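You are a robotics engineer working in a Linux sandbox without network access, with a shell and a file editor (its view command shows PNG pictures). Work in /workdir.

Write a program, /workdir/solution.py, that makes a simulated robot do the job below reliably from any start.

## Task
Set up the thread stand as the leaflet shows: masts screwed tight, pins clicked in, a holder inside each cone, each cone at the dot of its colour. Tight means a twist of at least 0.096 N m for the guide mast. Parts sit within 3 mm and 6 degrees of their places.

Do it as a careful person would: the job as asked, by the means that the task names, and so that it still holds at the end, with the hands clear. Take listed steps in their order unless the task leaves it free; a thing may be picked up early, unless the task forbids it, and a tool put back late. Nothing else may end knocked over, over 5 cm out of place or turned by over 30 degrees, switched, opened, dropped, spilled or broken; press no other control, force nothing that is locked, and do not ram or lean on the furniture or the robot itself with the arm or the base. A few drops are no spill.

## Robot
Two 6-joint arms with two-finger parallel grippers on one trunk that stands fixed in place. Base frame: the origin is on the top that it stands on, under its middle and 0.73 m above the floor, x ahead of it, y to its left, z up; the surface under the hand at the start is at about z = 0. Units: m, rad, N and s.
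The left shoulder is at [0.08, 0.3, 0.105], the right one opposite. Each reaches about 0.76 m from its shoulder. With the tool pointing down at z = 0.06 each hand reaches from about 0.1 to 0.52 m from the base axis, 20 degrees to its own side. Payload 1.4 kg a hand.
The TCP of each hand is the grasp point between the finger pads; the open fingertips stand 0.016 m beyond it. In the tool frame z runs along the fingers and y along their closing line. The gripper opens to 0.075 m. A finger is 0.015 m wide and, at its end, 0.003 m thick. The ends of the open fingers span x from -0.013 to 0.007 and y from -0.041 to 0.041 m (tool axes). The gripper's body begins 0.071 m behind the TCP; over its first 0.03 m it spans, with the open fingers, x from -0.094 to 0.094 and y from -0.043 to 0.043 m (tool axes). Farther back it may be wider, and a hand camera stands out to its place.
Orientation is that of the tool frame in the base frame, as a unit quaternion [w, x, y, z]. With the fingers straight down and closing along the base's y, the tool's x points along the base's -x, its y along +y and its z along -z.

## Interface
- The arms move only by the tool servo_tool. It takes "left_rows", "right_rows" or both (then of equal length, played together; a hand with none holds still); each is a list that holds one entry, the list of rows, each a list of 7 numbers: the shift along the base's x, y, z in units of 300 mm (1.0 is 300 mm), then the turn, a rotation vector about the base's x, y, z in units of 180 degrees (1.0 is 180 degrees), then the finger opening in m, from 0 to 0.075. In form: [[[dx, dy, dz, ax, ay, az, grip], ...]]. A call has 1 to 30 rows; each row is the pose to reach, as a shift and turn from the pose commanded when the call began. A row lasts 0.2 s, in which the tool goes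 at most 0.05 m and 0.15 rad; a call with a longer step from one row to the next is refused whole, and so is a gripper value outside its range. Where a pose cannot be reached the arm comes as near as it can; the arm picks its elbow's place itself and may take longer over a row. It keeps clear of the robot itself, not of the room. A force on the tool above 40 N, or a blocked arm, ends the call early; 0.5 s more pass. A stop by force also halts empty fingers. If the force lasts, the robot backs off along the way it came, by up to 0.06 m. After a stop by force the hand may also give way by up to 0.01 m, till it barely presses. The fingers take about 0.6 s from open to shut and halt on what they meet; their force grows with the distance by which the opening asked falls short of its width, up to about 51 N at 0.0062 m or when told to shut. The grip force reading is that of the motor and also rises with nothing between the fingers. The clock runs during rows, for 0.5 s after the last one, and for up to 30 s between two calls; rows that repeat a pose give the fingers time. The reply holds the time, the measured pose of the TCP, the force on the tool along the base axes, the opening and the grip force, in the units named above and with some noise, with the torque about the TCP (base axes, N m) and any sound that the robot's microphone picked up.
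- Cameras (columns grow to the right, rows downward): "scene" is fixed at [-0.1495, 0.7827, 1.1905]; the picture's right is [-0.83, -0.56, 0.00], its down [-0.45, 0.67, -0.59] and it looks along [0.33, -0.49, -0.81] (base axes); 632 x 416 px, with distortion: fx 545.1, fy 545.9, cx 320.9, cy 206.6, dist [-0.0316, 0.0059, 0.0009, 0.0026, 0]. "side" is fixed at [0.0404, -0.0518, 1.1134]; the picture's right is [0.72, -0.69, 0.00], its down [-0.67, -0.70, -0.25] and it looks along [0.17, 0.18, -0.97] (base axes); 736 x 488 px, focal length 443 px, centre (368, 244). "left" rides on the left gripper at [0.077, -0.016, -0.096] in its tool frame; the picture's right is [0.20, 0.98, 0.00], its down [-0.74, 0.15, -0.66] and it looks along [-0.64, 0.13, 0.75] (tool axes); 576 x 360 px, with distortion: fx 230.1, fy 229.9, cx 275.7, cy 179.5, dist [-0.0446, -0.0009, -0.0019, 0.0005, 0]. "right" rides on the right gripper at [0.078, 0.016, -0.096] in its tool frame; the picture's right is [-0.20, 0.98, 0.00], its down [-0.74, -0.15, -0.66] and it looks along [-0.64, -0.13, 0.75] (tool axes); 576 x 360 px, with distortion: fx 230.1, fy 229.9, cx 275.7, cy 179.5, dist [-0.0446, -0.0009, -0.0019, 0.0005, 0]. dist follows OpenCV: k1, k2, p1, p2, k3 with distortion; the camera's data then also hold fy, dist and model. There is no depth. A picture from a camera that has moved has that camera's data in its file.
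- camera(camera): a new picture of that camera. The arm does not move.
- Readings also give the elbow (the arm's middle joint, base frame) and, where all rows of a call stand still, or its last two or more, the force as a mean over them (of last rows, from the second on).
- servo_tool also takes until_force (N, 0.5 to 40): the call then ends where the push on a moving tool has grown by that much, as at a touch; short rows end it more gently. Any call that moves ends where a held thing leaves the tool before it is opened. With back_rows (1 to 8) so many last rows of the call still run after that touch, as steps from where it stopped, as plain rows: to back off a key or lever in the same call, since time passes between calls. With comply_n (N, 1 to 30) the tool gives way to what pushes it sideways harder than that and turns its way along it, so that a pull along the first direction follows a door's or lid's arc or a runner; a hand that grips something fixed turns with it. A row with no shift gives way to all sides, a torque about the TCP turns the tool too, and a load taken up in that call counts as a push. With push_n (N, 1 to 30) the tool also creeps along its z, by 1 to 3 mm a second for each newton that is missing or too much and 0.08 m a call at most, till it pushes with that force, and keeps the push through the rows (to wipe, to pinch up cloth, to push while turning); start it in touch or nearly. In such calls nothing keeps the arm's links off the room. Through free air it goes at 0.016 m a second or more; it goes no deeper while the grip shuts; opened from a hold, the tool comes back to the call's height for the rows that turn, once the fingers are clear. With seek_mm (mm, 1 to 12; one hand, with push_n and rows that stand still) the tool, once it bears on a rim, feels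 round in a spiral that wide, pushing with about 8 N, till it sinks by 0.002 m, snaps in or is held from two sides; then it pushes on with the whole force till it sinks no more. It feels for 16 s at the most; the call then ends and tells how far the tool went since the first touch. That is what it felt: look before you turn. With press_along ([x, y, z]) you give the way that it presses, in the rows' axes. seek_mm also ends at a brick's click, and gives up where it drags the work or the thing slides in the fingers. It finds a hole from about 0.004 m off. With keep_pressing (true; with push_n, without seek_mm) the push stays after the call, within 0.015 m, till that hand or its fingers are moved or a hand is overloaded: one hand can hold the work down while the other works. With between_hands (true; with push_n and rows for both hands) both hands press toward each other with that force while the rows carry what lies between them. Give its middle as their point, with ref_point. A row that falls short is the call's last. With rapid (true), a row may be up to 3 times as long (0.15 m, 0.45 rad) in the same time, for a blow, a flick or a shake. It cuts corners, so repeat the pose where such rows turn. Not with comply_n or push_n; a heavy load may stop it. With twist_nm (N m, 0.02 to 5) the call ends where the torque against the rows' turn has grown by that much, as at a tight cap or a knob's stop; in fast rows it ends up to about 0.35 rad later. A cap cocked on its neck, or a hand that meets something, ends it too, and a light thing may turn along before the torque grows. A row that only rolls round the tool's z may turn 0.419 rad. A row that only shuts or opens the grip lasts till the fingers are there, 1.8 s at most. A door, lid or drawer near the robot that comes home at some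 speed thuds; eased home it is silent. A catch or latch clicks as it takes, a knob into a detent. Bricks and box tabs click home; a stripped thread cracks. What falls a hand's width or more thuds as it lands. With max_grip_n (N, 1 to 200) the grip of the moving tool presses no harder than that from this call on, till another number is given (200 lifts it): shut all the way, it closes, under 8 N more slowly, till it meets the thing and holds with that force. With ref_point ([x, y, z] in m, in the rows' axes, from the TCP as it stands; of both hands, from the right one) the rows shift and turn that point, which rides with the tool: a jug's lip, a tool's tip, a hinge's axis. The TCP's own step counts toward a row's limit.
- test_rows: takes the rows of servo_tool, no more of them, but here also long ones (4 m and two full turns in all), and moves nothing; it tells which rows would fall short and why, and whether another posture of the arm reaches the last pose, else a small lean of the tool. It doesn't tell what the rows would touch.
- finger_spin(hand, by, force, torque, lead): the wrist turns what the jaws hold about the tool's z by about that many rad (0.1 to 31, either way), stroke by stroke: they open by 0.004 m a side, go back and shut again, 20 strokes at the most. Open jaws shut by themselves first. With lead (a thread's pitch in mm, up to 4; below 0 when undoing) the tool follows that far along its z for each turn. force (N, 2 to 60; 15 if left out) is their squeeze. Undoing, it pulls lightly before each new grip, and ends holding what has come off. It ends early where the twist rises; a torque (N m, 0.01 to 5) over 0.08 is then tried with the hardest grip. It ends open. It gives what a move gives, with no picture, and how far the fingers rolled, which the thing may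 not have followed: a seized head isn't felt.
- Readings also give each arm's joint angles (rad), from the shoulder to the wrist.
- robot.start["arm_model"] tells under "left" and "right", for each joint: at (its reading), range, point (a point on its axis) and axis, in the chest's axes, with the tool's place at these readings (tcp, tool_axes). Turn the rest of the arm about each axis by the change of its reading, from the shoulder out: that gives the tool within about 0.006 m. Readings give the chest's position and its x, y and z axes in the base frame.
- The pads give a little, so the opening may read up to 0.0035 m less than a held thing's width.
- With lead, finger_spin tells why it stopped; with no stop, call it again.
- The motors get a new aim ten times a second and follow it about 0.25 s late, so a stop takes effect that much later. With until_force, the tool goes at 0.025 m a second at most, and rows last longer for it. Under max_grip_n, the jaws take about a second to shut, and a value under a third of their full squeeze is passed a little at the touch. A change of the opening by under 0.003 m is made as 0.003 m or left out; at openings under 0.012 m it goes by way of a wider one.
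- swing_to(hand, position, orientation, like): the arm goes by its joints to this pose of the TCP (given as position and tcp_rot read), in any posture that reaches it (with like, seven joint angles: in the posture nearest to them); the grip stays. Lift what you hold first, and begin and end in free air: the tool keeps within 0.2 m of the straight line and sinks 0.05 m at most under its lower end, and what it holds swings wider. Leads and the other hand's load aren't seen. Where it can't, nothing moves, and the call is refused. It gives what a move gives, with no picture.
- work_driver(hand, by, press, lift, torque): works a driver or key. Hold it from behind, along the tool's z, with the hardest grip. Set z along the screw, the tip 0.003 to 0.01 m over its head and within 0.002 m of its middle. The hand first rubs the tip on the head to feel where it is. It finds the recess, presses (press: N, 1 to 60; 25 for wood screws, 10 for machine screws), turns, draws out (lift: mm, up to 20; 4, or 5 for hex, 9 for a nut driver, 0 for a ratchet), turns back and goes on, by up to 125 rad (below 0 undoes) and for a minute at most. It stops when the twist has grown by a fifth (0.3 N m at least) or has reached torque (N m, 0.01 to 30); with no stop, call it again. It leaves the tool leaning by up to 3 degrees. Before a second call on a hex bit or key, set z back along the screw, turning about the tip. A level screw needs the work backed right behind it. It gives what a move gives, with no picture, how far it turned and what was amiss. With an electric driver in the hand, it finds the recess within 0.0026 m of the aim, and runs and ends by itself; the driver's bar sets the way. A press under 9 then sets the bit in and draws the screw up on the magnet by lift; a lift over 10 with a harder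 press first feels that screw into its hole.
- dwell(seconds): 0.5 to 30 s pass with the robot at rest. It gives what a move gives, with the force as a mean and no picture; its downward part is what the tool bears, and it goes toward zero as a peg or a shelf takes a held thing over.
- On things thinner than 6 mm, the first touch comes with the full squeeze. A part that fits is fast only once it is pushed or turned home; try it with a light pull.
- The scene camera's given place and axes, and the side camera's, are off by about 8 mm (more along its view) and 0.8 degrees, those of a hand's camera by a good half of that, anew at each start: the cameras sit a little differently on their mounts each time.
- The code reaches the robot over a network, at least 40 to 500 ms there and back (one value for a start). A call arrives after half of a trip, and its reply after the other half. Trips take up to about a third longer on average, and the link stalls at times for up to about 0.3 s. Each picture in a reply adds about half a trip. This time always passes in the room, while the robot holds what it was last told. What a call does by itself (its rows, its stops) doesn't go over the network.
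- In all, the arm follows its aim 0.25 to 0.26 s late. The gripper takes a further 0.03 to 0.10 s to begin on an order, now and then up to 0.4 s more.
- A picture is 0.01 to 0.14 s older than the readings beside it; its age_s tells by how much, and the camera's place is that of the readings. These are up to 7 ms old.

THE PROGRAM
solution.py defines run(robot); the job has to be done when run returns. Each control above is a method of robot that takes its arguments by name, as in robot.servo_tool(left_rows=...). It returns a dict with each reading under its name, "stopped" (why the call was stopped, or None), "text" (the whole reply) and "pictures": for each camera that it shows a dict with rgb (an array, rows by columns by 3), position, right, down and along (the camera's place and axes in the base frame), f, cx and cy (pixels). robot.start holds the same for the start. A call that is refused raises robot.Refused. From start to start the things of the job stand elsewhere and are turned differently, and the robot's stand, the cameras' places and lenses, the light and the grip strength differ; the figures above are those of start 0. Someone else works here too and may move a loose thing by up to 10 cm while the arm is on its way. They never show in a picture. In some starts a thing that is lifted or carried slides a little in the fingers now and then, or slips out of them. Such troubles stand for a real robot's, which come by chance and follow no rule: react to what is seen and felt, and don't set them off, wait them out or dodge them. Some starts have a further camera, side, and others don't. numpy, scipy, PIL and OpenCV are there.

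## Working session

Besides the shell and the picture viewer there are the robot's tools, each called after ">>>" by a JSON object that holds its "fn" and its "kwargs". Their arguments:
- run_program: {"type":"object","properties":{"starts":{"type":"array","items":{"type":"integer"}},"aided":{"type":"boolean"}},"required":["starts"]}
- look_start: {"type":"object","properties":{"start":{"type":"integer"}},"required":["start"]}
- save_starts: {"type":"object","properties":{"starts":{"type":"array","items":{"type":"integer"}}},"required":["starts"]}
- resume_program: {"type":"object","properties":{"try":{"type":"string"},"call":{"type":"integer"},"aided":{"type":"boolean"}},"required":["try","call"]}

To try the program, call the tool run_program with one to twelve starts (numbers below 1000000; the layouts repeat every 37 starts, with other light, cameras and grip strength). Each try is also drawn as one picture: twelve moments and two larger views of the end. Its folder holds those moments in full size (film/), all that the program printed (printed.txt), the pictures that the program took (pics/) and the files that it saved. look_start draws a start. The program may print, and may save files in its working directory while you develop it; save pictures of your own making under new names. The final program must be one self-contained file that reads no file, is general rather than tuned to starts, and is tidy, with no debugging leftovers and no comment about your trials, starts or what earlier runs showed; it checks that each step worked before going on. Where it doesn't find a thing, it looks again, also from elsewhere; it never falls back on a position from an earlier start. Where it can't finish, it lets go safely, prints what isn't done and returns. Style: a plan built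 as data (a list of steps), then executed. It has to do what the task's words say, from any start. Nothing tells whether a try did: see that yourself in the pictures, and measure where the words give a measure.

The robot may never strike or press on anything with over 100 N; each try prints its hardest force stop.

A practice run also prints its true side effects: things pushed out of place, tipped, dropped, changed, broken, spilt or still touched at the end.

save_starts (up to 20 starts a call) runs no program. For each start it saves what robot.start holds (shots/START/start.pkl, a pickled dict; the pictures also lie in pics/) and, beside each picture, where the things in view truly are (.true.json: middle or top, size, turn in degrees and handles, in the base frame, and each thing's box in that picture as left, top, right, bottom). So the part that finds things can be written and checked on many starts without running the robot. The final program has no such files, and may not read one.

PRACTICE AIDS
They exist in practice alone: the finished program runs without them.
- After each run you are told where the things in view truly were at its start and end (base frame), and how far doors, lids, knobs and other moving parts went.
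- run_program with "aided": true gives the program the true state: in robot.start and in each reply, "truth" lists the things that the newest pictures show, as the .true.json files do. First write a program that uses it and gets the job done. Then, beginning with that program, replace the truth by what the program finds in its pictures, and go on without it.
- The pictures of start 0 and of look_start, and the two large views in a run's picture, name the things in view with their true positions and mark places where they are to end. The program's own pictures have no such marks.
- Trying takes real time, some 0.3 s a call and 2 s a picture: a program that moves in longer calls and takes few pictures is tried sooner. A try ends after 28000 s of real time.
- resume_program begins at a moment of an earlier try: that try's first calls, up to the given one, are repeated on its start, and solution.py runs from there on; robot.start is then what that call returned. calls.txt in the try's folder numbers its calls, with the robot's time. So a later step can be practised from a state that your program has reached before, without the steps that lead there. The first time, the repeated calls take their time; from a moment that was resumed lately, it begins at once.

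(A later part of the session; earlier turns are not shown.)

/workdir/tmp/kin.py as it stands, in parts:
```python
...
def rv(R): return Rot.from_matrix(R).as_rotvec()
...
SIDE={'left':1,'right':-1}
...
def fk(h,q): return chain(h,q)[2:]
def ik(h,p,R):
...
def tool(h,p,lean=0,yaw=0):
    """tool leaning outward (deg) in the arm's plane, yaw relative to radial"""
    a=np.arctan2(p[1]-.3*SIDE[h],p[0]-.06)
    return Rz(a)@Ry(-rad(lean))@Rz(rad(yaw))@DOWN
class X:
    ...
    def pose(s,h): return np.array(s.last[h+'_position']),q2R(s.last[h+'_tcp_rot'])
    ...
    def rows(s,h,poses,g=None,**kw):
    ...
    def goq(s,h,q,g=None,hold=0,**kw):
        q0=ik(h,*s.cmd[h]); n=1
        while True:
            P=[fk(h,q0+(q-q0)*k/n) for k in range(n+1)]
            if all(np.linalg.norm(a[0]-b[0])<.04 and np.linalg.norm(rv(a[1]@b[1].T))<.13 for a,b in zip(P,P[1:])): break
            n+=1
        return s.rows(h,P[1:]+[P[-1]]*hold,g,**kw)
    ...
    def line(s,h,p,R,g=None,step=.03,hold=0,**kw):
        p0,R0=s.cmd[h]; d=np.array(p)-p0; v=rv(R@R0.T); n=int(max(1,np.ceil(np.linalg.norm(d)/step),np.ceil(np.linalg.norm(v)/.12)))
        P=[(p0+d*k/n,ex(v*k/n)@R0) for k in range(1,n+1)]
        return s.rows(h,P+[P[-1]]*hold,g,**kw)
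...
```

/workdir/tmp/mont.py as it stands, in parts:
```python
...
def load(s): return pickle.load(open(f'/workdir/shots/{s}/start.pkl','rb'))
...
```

```bash
cd /workdir; cat tmp/kin.py > solution.py; cat >> solution.py <<'E'
import os
def run(robot):
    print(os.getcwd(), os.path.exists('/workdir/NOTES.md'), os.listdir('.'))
    x=X(robot); rng=np.random.default_rng(0); h='right'; out=[]
    for hh in SIDE: x.line(hh,x.pose(hh)[0]+[-.04,0,.05],tool(hh,x.pose(hh)[0],12))
    p=np.array([.3,-.1,.19]); q0=ik(h,p,tool(h,p,20,20)); x.goq(h,q0)
    band=np.array([5,15,14,12,12,15])*1e-3
    def send(Q,tag,tg):
        t=x.last['t']; x.rows(h,[fk(h,q) for q in Q]); out.append((tag,np.array(Q),x.q(h),tg,x.last['t']-t))
        return x.q(h)
    def rep(tag,tg):
        a,b=fk(h,x.q(h)),fk(h,tg); return f"{tag}:{np.linalg.norm(a[0]-b[0])*1000:.1f}/{np.degrees(np.linalg.norm(rv(a[1]@b[1].T))):.2f}"
    # slow ramps
    for d in (1,-1):
        c=ik(h,*x.cmd[h])
        for k in range(24): send([c+d*(k+1)*np.array([1,2,2,2,2,2])*1e-3*np.array([1,1,1,1,1,1])],'ramp',None)
    for mode in ('ff','dither','dither2'):
        for n in range(6):
            tg=q0+rng.normal(0,.03,6); q=x.q(h); d=np.sign(tg-q); s=[]
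            send([q+(tg-q)*k/4+band*d for k in range(1,5)],mode+'0',tg); s.append(rep('a',tg))
            if mode=='ff':
                for it in range(4):
                    q=x.q(h); c=ik(h,*x.cmd[h]); e=tg-q; nd=np.sign(e); lag=c-q
                    cc=np.where(abs(e)<.001,c,np.where(nd==d,c+e,tg+band*nd*.9)); d=np.where(abs(e)<.001,d,nd)
                    send([cc],mode,tg); s.append(rep('i',tg))
            elif mode=='dither':
                send([tg+band*a*(-1)**k for k,a in enumerate(np.linspace(1.8,.6,14)) for _ in (0,1)]+[tg],mode,tg); s.append(rep('d',tg))
            else:
                send([tg+band*a*(-1)**k for k,a in enumerate(np.linspace(2.6,.6,28))]+[tg],mode,tg); s.append(rep('d',tg))
            print(mode,*s,((x.q(h)-tg)*1000).round(1))
    pickle.dump(out,open('out.pkl','wb'))
    r=robot.swing_to(hand=h,position=list(p),orientation=list(np.roll(Rot.from_matrix(tool(h,p,20,20)).as_quat(),1))); x.last=r; print(r['text']); print((q0-x.q(h))*1000)
    r=robot.test_rows(right_rows=[[[0,0,0,0,0,0,.075],[-1,.3,0,0,0,0,.075]]]); print(r)
E
```

```text
(no output)
```

>>> {"fn": "run_program", "kwargs": {"starts": [12,13]}}

```text
start 12: the program crashed; ended at 82 s after 83 calls; force stops 0; side effects: none; picture: runs/006_start12/film.png
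truly, at the start (base frame, m): thread stand base middle [0.29, 0.04, 0.025], turned -90.0 degrees; cone holder middle [0.117, -0.201, 0.014], turned -143.0 degrees; thread cone middle [0.396, 0.262, 0.052], turned -15.0 degrees; cone holder middle [0.226, -0.25, 0.023], turned -1.0 degrees; thread cone middle [0.291, 0.422, 0.052], turned 86.0 degrees; cone holder middle [0.133, -0.389, 0.014], turned 141.0 degrees; thread cone middle [0.269, 0.325, 0.052], turned -27.0 degrees; cone holder middle [0.322, -0.217, 0.023], turned -171.0 degrees; thread cone middle [0.417, 0.428, 0.052], turned -114.0 degrees; cone holder middle [0.308, -0.31, 0.023], turned -3.0 degrees; thread cone middle [0.35, 0.355, 0.052], turned -90.0 degrees; thread guide bar middle [0.41, 0.04, 0.021], turned -90.0 degrees; spool pin middle [0.44, -0.185, 0.043], turned -90.0 degrees; spool pin middle [0.44, -0.23, 0.043], turned -90.0 degrees; spool pin middle [0.44, -0.275, 0.043], turned -90.0 degrees; spool pin middle [0.44, -0.32, 0.043], turned -90.0 degrees
truly, at the end (base frame, m): thread stand base middle [0.29, 0.04, 0.025], turned -90.0 degrees; cone holder middle [0.117, -0.201, 0.014], turned -143.0 degrees; thread cone middle [0.396, 0.262, 0.052], turned -15.0 degrees; cone holder middle [0.226, -0.25, 0.023], turned -1.0 degrees; thread cone middle [0.291, 0.422, 0.052], turned 86.0 degrees; cone holder middle [0.133, -0.389, 0.014], turned 141.0 degrees; thread cone middle [0.269, 0.325, 0.052], turned -27.0 degrees; cone holder middle [0.322, -0.217, 0.023], turned -171.0 degrees; thread cone middle [0.417, 0.428, 0.052], turned -114.0 degrees; cone holder middle [0.308, -0.31, 0.023], turned -3.0 degrees; thread cone middle [0.35, 0.355, 0.052], turned -90.0 degrees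; thread guide bar middle [0.41, 0.04, 0.021], turned -90.0 degrees; spool pin middle [0.44, -0.185, 0.043], turned -90.0 degrees; spool pin middle [0.44, -0.23, 0.043], turned -90.0 degrees; spool pin middle [0.44, -0.275, 0.043], turned -90.0 degrees; spool pin middle [0.44, -0.32, 0.043], turned -90.0 degrees
/workdir/runs/006_start12 True ['.link', 'solution.py', 'printed.txt', 'pics']
ff a:2.1/0.64 i:1.1/0.26 i:0.3/0.20 i:0.7/0.34 i:1.4/0.47 [-0.6 -5.   0.7 -2.   5.3  2.1]
ff a:2.0/0.62 i:1.2/0.25 i:1.0/0.24 i:0.8/0.41 i:2.5/0.15 [ -0.9   0.6 -10.    9.1  -2.    1.7]
ff a:2.4/0.56 i:0.6/0.14 i:2.0/0.58 i:2.0/0.56 i:0.8/0.28 [ 0.9  2.6 -0.7 -0.9 -1.4 -5.6]
ff a:3.0/0.58 i:2.1/0.68 i:1.1/0.30 i:0.2/0.42 i:1.0/0.34 [ 5.8 -0.3  0.8  0.1 -4.8 -0.6]
ff a:2.1/0.66 i:1.8/0.36 i:1.2/0.62 i:2.9/0.73 i:1.4/0.40 [ 0.1  3.2  0.2  2.8  3.  -0.7]
ff a:1.3/0.62 i:2.6/0.37 i:1.2/0.47 i:1.5/0.28 i:1.3/0.09 [-3.5  0.3 -3.3  1.9  1.8  4.3]
Traceback (most recent call last):
  File "solution.py", line 99, in run
    send([tg+band*a*(-1)**k for k,a in enumerate(np.linspace(1.8,.6,14)) for _ in (0,1)]+[tg],mode,tg); s.append(rep('d',tg))
    ~~~~^^^^^^^^^^^^^^^^^^^^^^^^^^^^^^^^^^^^^^^^^^^^^^^^^^^^^^^^^^^^^^^^^^^^^^^^^^^^^^^^^^^^^^^^^^^^^^
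  File "solution.py", line 81, in send
    t=x.last['t']; x.rows(h,[fk(h,q) for q in Q]); out.append((tag,np.array(Q),x.q(h),tg,x.last['t']-t))
                   ~~~~~~^^^^^^^^^^^^^^^^^^^^^^^^
  File "solution.py", line 50, in rows
    s.last=s.r.servo_tool(**{h+'_rows':[rows]},**kw); s.cmd[h]=part[-1]
           ~~~~~~~~~~~~~~^^^^^^^^^^^^^^^^^^^^^^^^^^^
Refused: row 3 steps farther than a row can; nothing moved

start 13: the program crashed; ended at 76 s after 83 calls; force stops 0; side effects: none; picture: runs/006_start13/film.png
truly, at the start (base frame, m): thread stand base middle [0.29, 0.09, 0.025], turned -90.0 degrees; cone holder middle [0.255, -0.165, 0.023], turned -173.0 degrees; thread cone middle [0.514, 0.374, 0.052], turned 93.0 degrees; cone holder middle [0.104, -0.131, 0.014], turned -89.0 degrees; thread cone middle [0.224, 0.438, 0.052], turned -92.0 degrees; cone holder middle [0.192, -0.283, 0.023], turned -11.0 degrees; thread cone middle [0.269, 0.325, 0.052], turned 127.0 degrees; cone holder middle [0.319, -0.177, 0.023], turned 103.0 degrees; thread cone middle [0.501, 0.501, 0.052], turned -137.0 degrees; cone holder middle [0.347, -0.233, 0.023], turned 146.0 degrees; thread cone middle [0.35, 0.405, 0.052], turned -90.0 degrees; thread guide bar middle [0.41, 0.09, 0.021], turned -90.0 degrees; spool pin middle [0.44, -0.135, 0.043], turned -90.0 degrees; spool pin middle [0.44, -0.18, 0.043], turned -90.0 degrees; spool pin middle [0.44, -0.225, 0.043], turned -90.0 degrees; spool pin middle [0.44, -0.27, 0.043], turned -90.0 degrees
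truly, at the end (base frame, m): thread stand base middle [0.29, 0.09, 0.025], turned -90.0 degrees; cone holder middle [0.255, -0.165, 0.023], turned -173.0 degrees; thread cone middle [0.514, 0.374, 0.052], turned 93.0 degrees; cone holder middle [0.104, -0.131, 0.014], turned -89.0 degrees; thread cone middle [0.224, 0.438, 0.052], turned -92.0 degrees; cone holder middle [0.192, -0.283, 0.023], turned -11.0 degrees; thread cone middle [0.269, 0.325, 0.052], turned 127.0 degrees; cone holder middle [0.319, -0.177, 0.023], turned 103.0 degrees; thread cone middle [0.501, 0.501, 0.052], turned -137.0 degrees; cone holder middle [0.347, -0.233, 0.023], turned 146.0 degrees; thread cone middle [0.35, 0.405, 0.052], turned -90.0 degrees; thread guide bar middle [0.41, 0.09, 0.021], turned -90.0 degrees; spool pin middle [0.44, -0.135, 0.043], turned -90.0 degrees; spool pin middle [0.44, -0.18, 0.043], turned -90.0 degrees; spool pin middle [0.44, -0.225, 0.043], turned -90.0 degrees; spool pin middle [0.44, -0.27, 0.043], turned -90.0 degrees
/workdir/runs/006_start13 True ['.link', 'solution.py', 'printed.txt', 'pics']
ff a:2.1/0.91 i:2.0/0.56 i:1.0/0.44 i:1.9/0.26 i:1.1/0.31 [-0.6  2.  -6.3  8.   2.3 -2.9]
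ff a:1.7/0.75 i:2.9/0.30 i:1.1/0.31 i:1.4/0.45 i:0.7/0.30 [ 2.1  0.6 -1.   2.1  1.   2.7]
ff a:2.9/0.49 i:0.9/0.19 i:1.1/0.37 i:1.0/0.27 i:2.5/0.48 [ 2.9  0.6  5.3  2.1  0.6 -0.6]
ff a:1.6/0.26 i:2.4/0.59 i:2.0/0.50 i:0.7/0.11 i:2.5/0.48 [ 0.8 -0.3 -6.2 -1.9 -0.8  0.4]
ff a:1.7/0.91 i:2.8/0.57 i:1.3/0.32 i:1.9/0.58 i:2.0/0.62 [0.1 2.2 2.2 4.8 3.  4.3]
ff a:1.7/0.50 i:2.0/0.47 i:1.3/0.29 i:0.9/0.20 i:1.4/0.25 [ 3.5  4.3 -6.3  0.9 -5.2 -4.7]
Traceback (most recent call last):
  File "solution.py", line 99, in run
    send([tg+band*a*(-1)**k for k,a in enumerate(np.linspace(1.8,.6,14)) for _ in (0,1)]+[tg],mode,tg); s.append(rep('d',tg))
    ~~~~^^^^^^^^^^^^^^^^^^^^^^^^^^^^^^^^^^^^^^^^^^^^^^^^^^^^^^^^^^^^^^^^^^^^^^^^^^^^^^^^^^^^^^^^^^^^^^
  File "solution.py", line 81, in send
    t=x.last['t']; x.rows(h,[fk(h,q) for q in Q]); out.append((tag,np.array(Q),x.q(h),tg,x.last['t']-t))
                   ~~~~~~^^^^^^^^^^^^^^^^^^^^^^^^
  File "solution.py", line 50, in rows
    s.last=s.r.servo_tool(**{h+'_rows':[rows]},**kw); s.cmd[h]=part[-1]
           ~~~~~~~~~~~~~~^^^^^^^^^^^^^^^^^^^^^^^^^^^
Refused: row 3 steps farther than a row can; nothing moved
```

```bash
cd /workdir; python - <<'E'
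s=open('solution.py').read()
s=s.replace("for mode in ('ff','dither','dither2'):","pat=band*[1,1,-1,1,1,1]\n    for mode in ('dither','dither2','dither3'):")
s=s.replace("tg+band*a*","tg+pat*a*")
s=s.replace("            else:\n                send([tg+pat*a*(-1)**k for k,a in enumerate(np.linspace(2.6,.6,28))]+[tg],mode,tg); s.append(rep('d',tg))","""            elif mode=='dither2':
                send([tg+pat*a*(-1)**k for k,a in enumerate(np.linspace(2.6,.6,28))]+[tg],mode,tg); s.append(rep('d',tg))
            else:
                send([tg+pat*a*(-1)**k for k,a in enumerate(np.linspace(2.2,1.,10))]+[tg],mode,tg); s.append(rep('d',tg))""")
open('solution.py','w').write(s)
E
```

```text
(no output)
```

>>> {"fn": "run_program", "kwargs": {"starts": [12]}}

```text
start 12: the program ran to its end; ended at 174 s after 89 calls; force stops 0; side effects: none; picture: runs/007_start12/film.png
truly, at the start (base frame, m): thread stand base middle [0.29, 0.04, 0.025], turned -90.0 degrees; cone holder middle [0.117, -0.201, 0.014], turned -143.0 degrees; thread cone middle [0.396, 0.262, 0.052], turned -15.0 degrees; cone holder middle [0.226, -0.25, 0.023], turned -1.0 degrees; thread cone middle [0.291, 0.422, 0.052], turned 86.0 degrees; cone holder middle [0.133, -0.389, 0.014], turned 141.0 degrees; thread cone middle [0.269, 0.325, 0.052], turned -27.0 degrees; cone holder middle [0.322, -0.217, 0.023], turned -171.0 degrees; thread cone middle [0.417, 0.428, 0.052], turned -114.0 degrees; cone holder middle [0.308, -0.31, 0.023], turned -3.0 degrees; thread cone middle [0.35, 0.355, 0.052], turned -90.0 degrees; thread guide bar middle [0.41, 0.04, 0.021], turned -90.0 degrees; spool pin middle [0.44, -0.185, 0.043], turned -90.0 degrees; spool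 pin middle [0.44, -0.23, 0.043], turned -90.0 degrees; spool pin middle [0.44, -0.275, 0.043], turned -90.0 degrees; spool pin middle [0.44, -0.32, 0.043], turned -90.0 degrees
truly, at the end (base frame, m): thread stand base middle [0.29, 0.04, 0.025], turned -90.0 degrees; cone holder middle [0.117, -0.201, 0.014], turned -143.0 degrees; thread cone middle [0.396, 0.262, 0.052], turned -15.0 degrees; cone holder middle [0.226, -0.25, 0.023], turned -1.0 degrees; thread cone middle [0.291, 0.422, 0.052], turned 86.0 degrees; cone holder middle [0.133, -0.389, 0.014], turned 141.0 degrees; thread cone middle [0.269, 0.325, 0.052], turned -27.0 degrees; cone holder middle [0.322, -0.217, 0.023], turned -171.0 degrees; thread cone middle [0.417, 0.428, 0.052], turned -114.0 degrees; cone holder middle [0.308, -0.31, 0.023], turned -3.0 degrees; thread cone middle [0.35, 0.355, 0.052], turned -90.0 degrees; thread guide bar middle [0.41, 0.04, 0.021], turned -90.0 degrees; spool pin middle [0.44, -0.185, 0.043], turned -90.0 degrees; spool pin middle [0.44, -0.23, 0.043], turned -90.0 degrees; spool pin middle [0.44, -0.275, 0.043], turned -90.0 degrees; spool pin middle [0.44, -0.32, 0.043], turned -90.0 degrees
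/workdir/runs/007_start12 True ['.link', 'solution.py', 'printed.txt', 'pics']
dither a:0.6/0.55 d:2.1/0.38 [ 0.4 -0.   5.7  1.   0.3  0.1]
dither a:2.2/0.57 d:2.8/0.64 [0.1 4.6 4.  2.1 1.  2.7]
dither a:1.5/0.28 d:0.8/0.29 [ 0.9  2.6 -1.7  4.1  0.6 -0.6]
dither a:2.3/0.22 d:0.9/0.30 [-2.2  2.7 -0.2  2.1  2.2  0.4]
dither a:0.6/0.37 d:2.0/0.36 [ 0.1  0.2  5.2  0.8 -0.  -0.7]
dither a:1.9/0.71 d:1.7/0.36 [ 1.5  4.3  0.7  0.9  1.8 -0.7]
dither2 a:1.9/0.24 d:1.2/0.22 [-0.2 -0.1  3.4  0.3 -1.   0.5]
dither2 a:3.3/0.51 d:1.7/0.31 [ 0.8  3.6  2.  -0.4  1.5  0.1]
dither2 a:2.2/0.59 d:1.3/0.52 [-0.9  5.6 -2.8  6.4  0.4  0.2]
dither2 a:1.7/0.30 d:1.8/0.57 [-0.2  5.2  0.   4.3  2.8  1.8]
dither2 a:0.9/0.35 d:1.2/0.30 [-1.7  0.1  0.7  4.   2.4  1.7]
dither2 a:2.3/0.57 d:2.8/0.38 [-1.3  1.4  7.9 -2.8  1.7  1.4]
dither3 a:1.2/0.45 d:1.5/0.51 [1.1 3.6 0.2 3.8 2.1 2.9]
dither3 a:2.4/0.56 d:3.2/0.67 [1.7 1.9 7.2 1.1 2.6 2.7]
dither3 a:1.3/0.46 d:1.9/0.47 [2.5 0.1 2.5 4.3 1.9 1.3]
dither3 a:2.0/0.58 d:3.1/0.71 [ 0.8  6.8  2.9  2.2  0.8 -4. ]
dither3 a:1.2/0.40 d:1.0/0.25 [-0.6  1.6  1.1  1.2  2.2  1.2]
dither3 a:1.8/0.38 d:1.9/0.46 [ 1.1  4.2  0.7  2.6  2.6 -0.7]
t: 173.2
left_position: [0.3561, 0.2924, 0.1596]
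left_tcp_rot: [0.101, 0.008, 0.995, -0.004]
left_ft_force: [0.7, -1.3, 0.5]
left_moment: [-0.04, 0.04, 0.02]
left_grip_width: 0.0749
left_grasp_force: 0.0
left_joint angles: [0.023, 0.082, 0.0, 1.587, 1.272, 1.566, 0.005]
left_elbow: [0.102, 0.2991, 0.368]
right_position: [0.3016, -0.1022, 0.1895]
right_tcp_rot: [0.178, -0.494, 0.851, 0.025]
right_ft_force: [-2.9, -3.0, -3.6]
right_moment: [-0.01, -0.1, 0.04]
right_grip_width: 0.0749
right_grasp_force: 0.1
right_joint angles: [0.745, 0.005, 0.0, 1.567, 1.21, 1.6, -0.311]
right_elbow: [0.076, -0.286, 0.3693]
chest position: [0.0, 0.0002, 0.105]
chest axes: [[1.0, 0.0, 0.0], [0.0, 1.0, 0.0], [0.0, 0.0, 1.0]]
[  0.80763671  12.98419252 -17.89889676  15.86059055  11.74362755
  -9.9285295 ]
{'stopped': None, 'text': "right hand would fall short: row 2 (row 2: the arm would meet the robot's body; short by 0.044 m and 0.0 rad; no clear posture reaches the last pose from here)", 'right hand would fall short': "row 2 (row 2: the arm would meet the robot's body; short by 0.044 m and 0.0 rad; no clear posture reaches the last pose from here)", 'pictures': {}}
```

```bash
cd /workdir; cat > tmp/a3.py <<'E'
from cal0 import *
O=pickle.load(open('/workdir/runs/007_start12/out.pkl','rb'))
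R=[o for o in O if o[0]=='ramp']; q0=R[0][2]
for o in R: print(((o[1][-1]-o[2])*1000).round(0).astype(int),((o[2]-q0)*1000).round(0).astype(int),round(o[4],1))
E
cd tmp; python a3.py; python -c "import matplotlib; print(matplotlib.__version__)"
```

```text
[  7 -18   6   3  -5   3] [0 0 0 0 0 0] 1.1
[  6 -16   7   5  -3   5] [2 0 1 0 0 0] 0.9
[  7 -14   9   7  -1   7] [2 0 1 0 0 0] 0.9
[  8 -12   9   9   0   4] [2 0 3 0 1 5] 0.9
[  7 -10   9  11   2   6] [4 0 5 0 1 5] 1.0
[ 8 -8  8 13  4  8] [4 0 8 0 1 5] 0.9
[ 6 -6  8 13  6 10] [ 7  0 10  2  1  5] 0.9
[ 5 -4  6 15  8 10] [ 9  0 14  2  1  7] 0.9
[ 6 -2  8 12  6 10] [ 9  0 14  7  5  9] 0.9
[ 7  0 10  9  6 10] [ 9  0 14 12  7 11] 0.9
[ 7  2 11  9  8 12] [10  0 15 14  7 11] 0.9
[ 6  4 13  9  7  9] [12  0 15 16 10 16] 0.9
[ 5  4 15  8  9  9] [14  2 15 19 10 18] 0.9
[ 6  6 17  4 11 11] [14  2 15 25 10 18] 0.9
[ 5  8 12  6 11 12] [16  2 22 25 12 19] 0.9
[ 5 10 12  8 10  8] [17  2 24 25 15 25] 0.9
[ 4 12  7 10 12  9] [19  2 31 25 15 26] 1.0
[ 5 14  7 11 14 11] [19  2 33 26 15 26] 0.8
[-1 16  7 11 16 13] [26  2 35 28 15 26] 0.9
[ 0 18  4 13 16 13] [26  2 40 28 17 28] 0.9
[ 1 20  1 13 16 13] [26  2 45 30 19 30] 1.1
[ 4 15  3  6  9 12] [24  9 45 39 28 33] 0.9
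[ 5 17  5  8  8  8] [24  9 45 39 31 39] 0.9
[ 4 14  7 10 10  9] [26 14 45 39 31 40] 1.0
[3 8 5 3 6 7] [26 18 45 44 33 40] 1.1
[2 6 3 1 6 5] [26 18 45 44 31 40] 0.9
[ 1  4  1 -1  4  3] [26 18 45 44 31 40] 0.9
[ 2  2 -1 -3  2  1] [24 18 45 44 31 40] 0.9
[-1  0 -3 -5  0 -1] [26 18 45 44 31 40] 0.9
[ 0 -2 -5 -7 -2 -3] [24 18 45 44 31 40] 0.9
[-3 -4 -7 -9 -2 -2] [26 18 45 44 29 37] 0.9
[-2 -6 -9 -9 -4 -4] [24 18 45 42 29 37] 0.9
[ -2  -8  -9 -11  -6  -6] [23 18 43 42 29 37] 1.0
[ -3 -10 -11 -11  -8  -8] [23 18 43 40 29 37] 0.9
[ -2 -12 -13 -13  -9  -6] [21 18 43 40 28 33] 0.9
[ -3 -14 -12 -14 -11  -7] [21 18 40 39 28 32] 1.0
[ -6 -14 -14 -12  -6  -5] [23 16 40 35 21 28] 0.9
[ -5 -18  -9 -14  -4  -7] [21 18 33 35 17 28] 0.9
[ -4 -18 -11 -11  -6  -6] [19 16 33 30 17 25] 0.9
[ -5 -20 -11  -9  -6  -8] [19 16 31 26 15 25] 0.9
[ -6 -22 -13 -11  -8  -8] [19 16 31 26 15 23] 0.9
[ -5 -17 -15 -10 -10 -10] [17  9 31 23 15 23] 0.9
[ -6 -17 -17 -10 -12 -12] [17  7 31 21 15 23] 0.9
[ -6 -14 -17  -9 -13  -9] [16  2 29 18 14 18] 0.9
[ -7 -14 -19  -9  -6  -9] [16  0 29 16  5 16] 1.0
[ -8 -16 -20 -11  -8  -7] [16  0 28 16  5 12] 0.9
[ -9 -17 -18 -11 -10  -9] [16 -1 24 14  5 12] 0.9
[ -8 -13 -20 -10 -10  -6] [14 -7 24 11  3  7] 0.9Traceback (most recent call last):
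  File "<string>", line 1, in <module>
    import matplotlib; print(matplotlib.__version__)
    ^^^^^^^^^^^^^^^^^
ModuleNotFoundError: No module named 'matplotlib'
```

```bash
cd /workdir
mkdir -p src; cat > src/a_head.py <<'E'
"""Sets up the thread stand: masts, pins, holders, cones and guide bar.

The arms' own readings are a few degrees off, so every picture of a hand's camera is
matched against the base plate, the grid of the mat and the hand's fingertips, and a
filter learns from that where the hands truly are. The parts are found in the same
pictures. The job is a list of steps; each is checked before the next one begins.
Units: m, rad, N.
"""
import itertools
from dataclasses import dataclass, field

import cv2
import numpy as np
from scipy.spatial.transform import Rotation

HANDS = {"left": 1, "right": -1}
X, Y, Z = np.eye(3)
MM = 0.001


class Trouble(Exception):
    """An attempt did not work out; the step may be tried again."""


# ---------------------------------------------------------------- geometry

def unit(v):
    return v / np.maximum(np.linalg.norm(v, axis=-1, keepdims=True), 1e-12)


def length(v):
    return np.linalg.norm(v, axis=-1)


def dot(a, b):
    return np.sum(a * b, axis=-1)


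def frame(position=(0, 0, 0), rotation=np.eye(3)):
    """A 4 x 4 pose, or a stack of them."""
    position, rotation = np.asarray(position, float), np.asarray(rotation, float)
    pose = np.zeros(np.broadcast_shapes(position.shape[:-1], rotation.shape[:-2]) + (4, 4))
    pose[..., :3, :3], pose[..., :3, 3], pose[..., 3, 3] = rotation, position, 1
    return pose


def turn(axis, angle):
    """The pose turned by angle about the coordinate axis 0, 1 or 2."""
    pose = frame(np.zeros(np.shape(angle) + (3,)))
    i, j = (axis + 1) % 3, (axis + 2) % 3
    pose[..., i, i] = pose[..., j, j] = np.cos(angle)
    pose[..., j, i] = np.sin(angle)
    pose[..., i, j] = -pose[..., j, i]
    return pose


def inverse(pose):
    back = np.swapaxes(pose[..., :3, :3], -1, -2)
    return frame(-(back @ pose[..., :3, 3:])[..., 0], back)


def carry(pose, points):
    """Points given in the pose's own axes, in the outer frame."""
    return np.asarray(points, float) @ np.swapaxes(pose[..., :3, :3], -1, -2) + (
        pose[..., :3, 3] if np.ndim(points) == 1 else pose[..., None, :3, 3])


def twist(start, end):
    """The shift and the rotation vector that lead from one pose to another."""
    spin = Rotation.from_matrix(end[..., :3, :3] @ np.swapaxes(start[..., :3, :3], -1, -2))
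    return np.concatenate([end[..., :3, 3] - start[..., :3, 3], spin.as_rotvec()], -1)


def nudge(pose, step):
    """The pose shifted by step[:3] and turned about its own origin by step[3:]."""
    step = np.asarray(step, float)
    return frame(pose[..., :3, 3] + step[..., :3],
                 Rotation.from_rotvec(step[..., 3:]).as_matrix() @ pose[..., :3, :3])


def moved(pose, shift):
    return frame(pose[..., :3, 3] + shift, pose[..., :3, :3])


def axis_frame(foot, axis):
    """A pose at foot with its z along axis."""
    axis = unit(np.asarray(axis, float))
    side = unit(np.cross(np.where(abs(axis[..., 2:]) > 0.7, Y, Z), axis))
    return frame(foot, np.stack([side, np.cross(axis, side), axis], -1))


def angle_between(a, b):
    return np.arctan2(length(np.cross(a, b)), dot(a, b))


def lattice(*axes):
    """All combinations of the given values, one to a row."""
    return np.stack(np.meshgrid(*axes, indexing="ij"), -1).reshape(-1, len(axes))


def span(reach, step):
    """Values from -reach to reach, zero among them."""
    count = int(round(reach / step))
    return np.arange(-count, count + 1) * step


def circle(count):
    angle = np.arange(count) * 2 * np.pi / count
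    return np.stack([np.cos(angle), np.sin(angle), 0 * angle], -1)


E
cat > src/b_kin.py <<'E'
# ---------------------------------------------------------------- kinematics
# Joints, the same for both arms: yaw, shoulder, elbow, wrist pitch, wrist tilt, roll.

UPPER_ARM, FOREARM, WRIST = 0.264, np.array([0.245, 0, 0.06]), 0.074
SHOULDER_OUT = 0.02
FLANGE = turn(1, np.pi) @ frame([0.044, 0, 0.1662])
LOWEST = np.array([-2.5, -1.53, 0.035, -1.536, -1.53, -2.059])
HIGHEST = np.array([2.5, 2.05, 3.05, 1.536, 1.53, 2.059])
JOINT_AXES = (2, 1, 1, 1, 0, 2)


def arm_root(hand):
    return np.array([0.06, 0.3 * HANDS[hand], 0.105])


def links(hand, q):
    """The frames behind the six joints and the tool's frame, for a stack of postures."""
    q = np.asarray(q, float) - [0, 0, np.pi / 2, np.pi / 2, 0, 0]
    steps = (arm_root(hand), X * SHOULDER_OUT, Z * UPPER_ARM, FOREARM, -Z * WRIST, 0 * Z)
    pose, frames = np.eye(4), []
    for joint, (step, axis) in enumerate(zip(steps, JOINT_AXES)):
        link = turn(axis, q[..., joint])
        link[..., :3, 3] = step
        pose = pose @ link
        frames.append(pose)
    return np.stack(frames + [pose @ FLANGE], -3)


def forward(hand, q):
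    return links(hand, q)[..., 6, :, :]


def posture(hand, tool):
    """The elbow-up joint angles for tool poses; NaN where they are too far away."""
    flange = tool @ inverse(FLANGE)
    wrist = flange[..., :3, 3] - arm_root(hand)
    yaw = np.arctan2(wrist[..., 1], wrist[..., 0])
    m = turn(2, -yaw) @ flange
    tilt = -np.arcsin(np.clip(m[..., 1, 2], -1, 1))
    pitch = np.arctan2(m[..., 0, 2], m[..., 2, 2])
    roll = np.arctan2(m[..., 1, 0], m[..., 1, 1])
    out = length(wrist[..., :2]) - SHOULDER_OUT + WRIST * np.sin(pitch)
    up = wrist[..., 2] + WRIST * np.cos(pitch)
    fore = length(FOREARM)
    with np.errstate(invalid="ignore"):
        bend = np.arccos((out ** 2 + up ** 2 - UPPER_ARM ** 2 - fore ** 2) / (2 * UPPER_ARM * fore))
    shoulder = np.arctan2(out, up) - np.arctan2(fore * np.sin(bend), UPPER_ARM + fore * np.cos(bend))
    elbow = bend + np.arctan2(FOREARM[2], FOREARM[0])
    return np.stack([yaw, shoulder, elbow, pitch + np.pi - shoulder - elbow, tilt, roll], -1)


def joint_room(q):
    """How far postures are from the nearest joint limit, a stretched elbow counting as one."""
    room = np.minimum(q - LOWEST - [0, 0, 0.5, 0, 0, 0], HIGHEST - q).min(-1)
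    return np.nan_to_num(room, nan=-1)


def joint_twists(frames, point):
    """Shift of point and turn per radian of each joint: 6 x 6, a joint to a column."""
    axes = np.stack([frames[..., j, :3, axis] for j, axis in enumerate(JOINT_AXES)], -2)
    shifts = np.cross(axes, point[..., None, :] - frames[..., :6, :3, 3])
    return np.swapaxes(np.concatenate([shifts, axes], -1), -1, -2)


def weight_torques(hand, q, load):
    """The torque of the arm's weight, and of load kg in the hand, about each joint."""
    frames = links(hand, q)
    at = frames[..., :3, 3]
    masses = ((1, (at[..., 1, :] + at[..., 2, :]) / 2, 1.2), (2, (at[..., 2, :] + at[..., 3, :]) / 2, 1.0),
              (3, (at[..., 3, :] + at[..., 4, :]) / 2, 0.45), (4, at[..., 4, :], 0.4),
              (5, at[..., 4, :] + 0.07 * frames[..., 6, :3, 2], 0.7), (5, at[..., 6, :], load))
    return sum(-9.81 * mass * joint_twists(frames, middle)[..., 2, :] * (np.arange(6) <= link)
               for link, middle, mass in masses)


def leaning_tool(hand, position, lean=0.0, yaw=0.0):
    """The tool pointing down, leant outward from the arm's root and rolled by yaw."""
    away = np.asarray(position) - arm_root(hand)
    spin = turn(2, np.arctan2(away[1], away[0])) @ turn(1, -lean) @ turn(2, yaw) @ turn(1, np.pi)
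    return moved(spin, position)


E
cat > src/c_view.py <<'E'
# ---------------------------------------------------------------- pictures

class View:
    """One picture with its lens and the pose of its camera."""

    def __init__(self, picture):
        self.rgb = np.asarray(picture["rgb"])[..., :3].astype(np.float32)
        self.size = np.array(self.rgb.shape[1::-1])
        self.focal = np.array([picture["f"], picture.get("fy", picture["f"])])
        self.centre = np.array([picture["cx"], picture["cy"]])
        self.dist = np.array(picture.get("dist", np.zeros(5)), float)
        u, _, v = np.linalg.svd(np.array([picture["right"], picture["down"], picture["along"]]).T)
        self.pose = frame(picture["position"], u @ v)
        self.light = np.log(self.rgb.mean(2) + 2)
        self.whiteness = cv2.GaussianBlur(self.rgb.min(2), (0, 0), 0.6)
        self.free = np.ones(self.light.shape, np.float32)
        self.free[:3] = self.free[-3:] = self.free[:, :3] = self.free[:, -3:] = 0

    @property
    def eye(self):
        return self.pose[:3, 3]

    def project(self, points):
        """Pixels of points; far outside the picture for what the lens does not take in."""
        local = (points - self.eye) @ self.pose[:3, :3]
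        depth = np.maximum(local[..., 2], 1e-3)
        x, y = np.clip(local[..., 0] / depth, -2, 2), np.clip(local[..., 1] / depth, -1.5, 1.5)
        k1, k2, p1, p2, k3 = self.dist
        r2 = x * x + y * y
        radial = 1 + np.minimum(r2, 3) * (k1 + np.minimum(r2, 3) * (k2 + np.minimum(r2, 3) * k3))
        bent = np.stack([x * radial + 2 * p1 * x * y + p2 * (r2 + 2 * x * x),
                         y * radial + 2 * p2 * x * y + p1 * (r2 + 2 * y * y)], -1)
        return bent * self.focal + self.centre

    def rays(self, pixels):
        flat = ((np.asarray(pixels, float) - self.centre) / self.focal).reshape(-1, 1, 2)
        flat = cv2.undistortPoints(flat, np.eye(3), self.dist)[:, 0]
        return unit(np.c_[flat, np.ones(len(flat))] @ self.pose[:3, :3].T)

    def on_level(self, pixels, z):
        """Where the rays of pixels meet the level z."""
        rays = self.rays(pixels)
        return self.eye + rays * ((z - self.eye[2]) / np.minimum(rays[:, 2:], -0.02))

    def gradient(self, points, normals):
        """Pixels that each point moves along its normal in the picture, per metre in space."""
        return np.stack([dot(self.project(points + 1e-5 * step) - self.project(points - 1e-5 * step), normals)
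                         for step in (X, Y, Z)], -1) / 2e-5

    def across(self, points, along, toward):
        """Pixels of points on lines, and the lines' normals in the picture on the side of toward."""
        pixels = self.project(points)
        tangents = unit(self.project(points + 1e-4 * along) - pixels)
        normals = tangents[..., ::-1] * [-1, 1]
        side = np.sign(dot(self.project(points + 1e-4 * toward) - pixels, normals))
        return pixels, normals * side[..., None]

    def sees(self, pixels):
        return sample(self.free, pixels) > 0.99

    def hull_mask(self, points, grow=0):
        """The pixels covered by the convex body with these corners."""
        mask = np.zeros(self.light.shape, np.uint8)
        hull = cv2.convexHull(np.round(self.project(points)).astype(np.int32))
        cv2.fillConvexPoly(mask, hull, 1)
        if grow:
            cv2.polylines(mask, [hull], True, 1, 2 * grow + 1)
        return mask > 0


def sample(image, pixels):
    """The image at any array of pixels, interpolated; zero outside it."""
    pixels = np.asarray(pixels, np.float32)
    count, width = pixels.size // 2, 1024
    rows = np.zeros(((count // width + 1) * width, 2), np.float32)
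    rows[:count] = pixels.reshape(-1, 2)
    values = cv2.remap(image, rows.reshape(-1, width, 2), None, cv2.INTER_LINEAR)
    return values.reshape((-1,) + image.shape[2:])[:count].reshape(pixels.shape[:-1] + image.shape[2:])


def profiles(image, pixels, normals, reach, smear=0.0):
    """The image along each normal in quarter pixels, averaged sideways by smear pixels."""
    steps = span(reach, 0.25)[:, None, None] * normals[:, None, None]
    sideways = span(smear, 1.5)[:, None] * (normals[:, ::-1] * [-1, 1])[:, None, None]
    return sample(image, pixels[:, None, None] + steps + sideways).mean(2)


def peaks(response):
    """The offset in pixels and the height of the strongest peak in each profile."""
    offsets = (np.arange(response.shape[1]) - response.shape[1] // 2) * 0.25
    best, height = response.argmax(1), response.max(1)
    weight = np.clip(response - 0.5 * height[:, None], 0, None) * (abs(offsets - offsets[best, None]) < 2)
    inside = (best > 0) & (best < len(offsets) - 1)
    return weight @ offsets / (weight.sum(1) + 1e-9), height * inside


def find_edges(image, pixels, normals, reach):
    """The steps from bright to dark along the normals: offsets and heights."""
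    values = profiles(image, pixels, normals, reach + 0.5)
    return peaks(values[:, :-4] - values[:, 4:])


def find_ridges(image, pixels, normals, reach):
    """The thin bright lines across the normals: offsets and heights."""
    values = profiles(image, pixels, normals, reach + 2, smear=3)
    before, middle, after = values[:, :-16], values[:, 8:-8], values[:, 16:]
    return peaks(middle - (before + after) / 2 - abs(before - after) / 4)


E
python - <<'E'
import pickle,numpy as np,cv2
L=pickle.load(open('runs/005_start12/log.pkl','rb'))
p=L[5]['pictures']['right']; print({k:v for k,v in p.items() if k!='rgb'}); print(L[5]['read']['right_position'],L[5]['read']['right_tcp_rot'])
ims=[]
for i in (5,7,20,22):
    im=L[i]['pictures'][L[i]['cam']]['rgb'][110:360,80:500]; ims.append(cv2.resize(im[...,::-1],None,fx=2,fy=2,interpolation=cv2.INTER_CUBIC))
im=np.vstack([np.hstack(ims[:2]),np.hstack(ims[2:])]); im=(255*(im/255.)**.6).astype(np.uint8); cv2.imwrite('tmp/m.png',im)
E
```

```text
{'position': array([ 0.2189, -0.015 ,  0.1789]), 'right': array([0.1832, 0.983 , 0.0151]), 'down': array([ 0.7373, -0.1475,  0.6593]), 'along': array([ 0.6503, -0.1096, -0.7517]), 'f': 230.1, 'cx': 275.7, 'cy': 179.5, 'fy': 229.9, 'dist': array([-0.0446, -0.0009, -0.0019,  0.0005,  0.    ]), 'model': 'radial', 'age_s': 0.043}
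[0.2974, -0.028, 0.0823] [0.003, -0.01, 1.0, 0.007]
```

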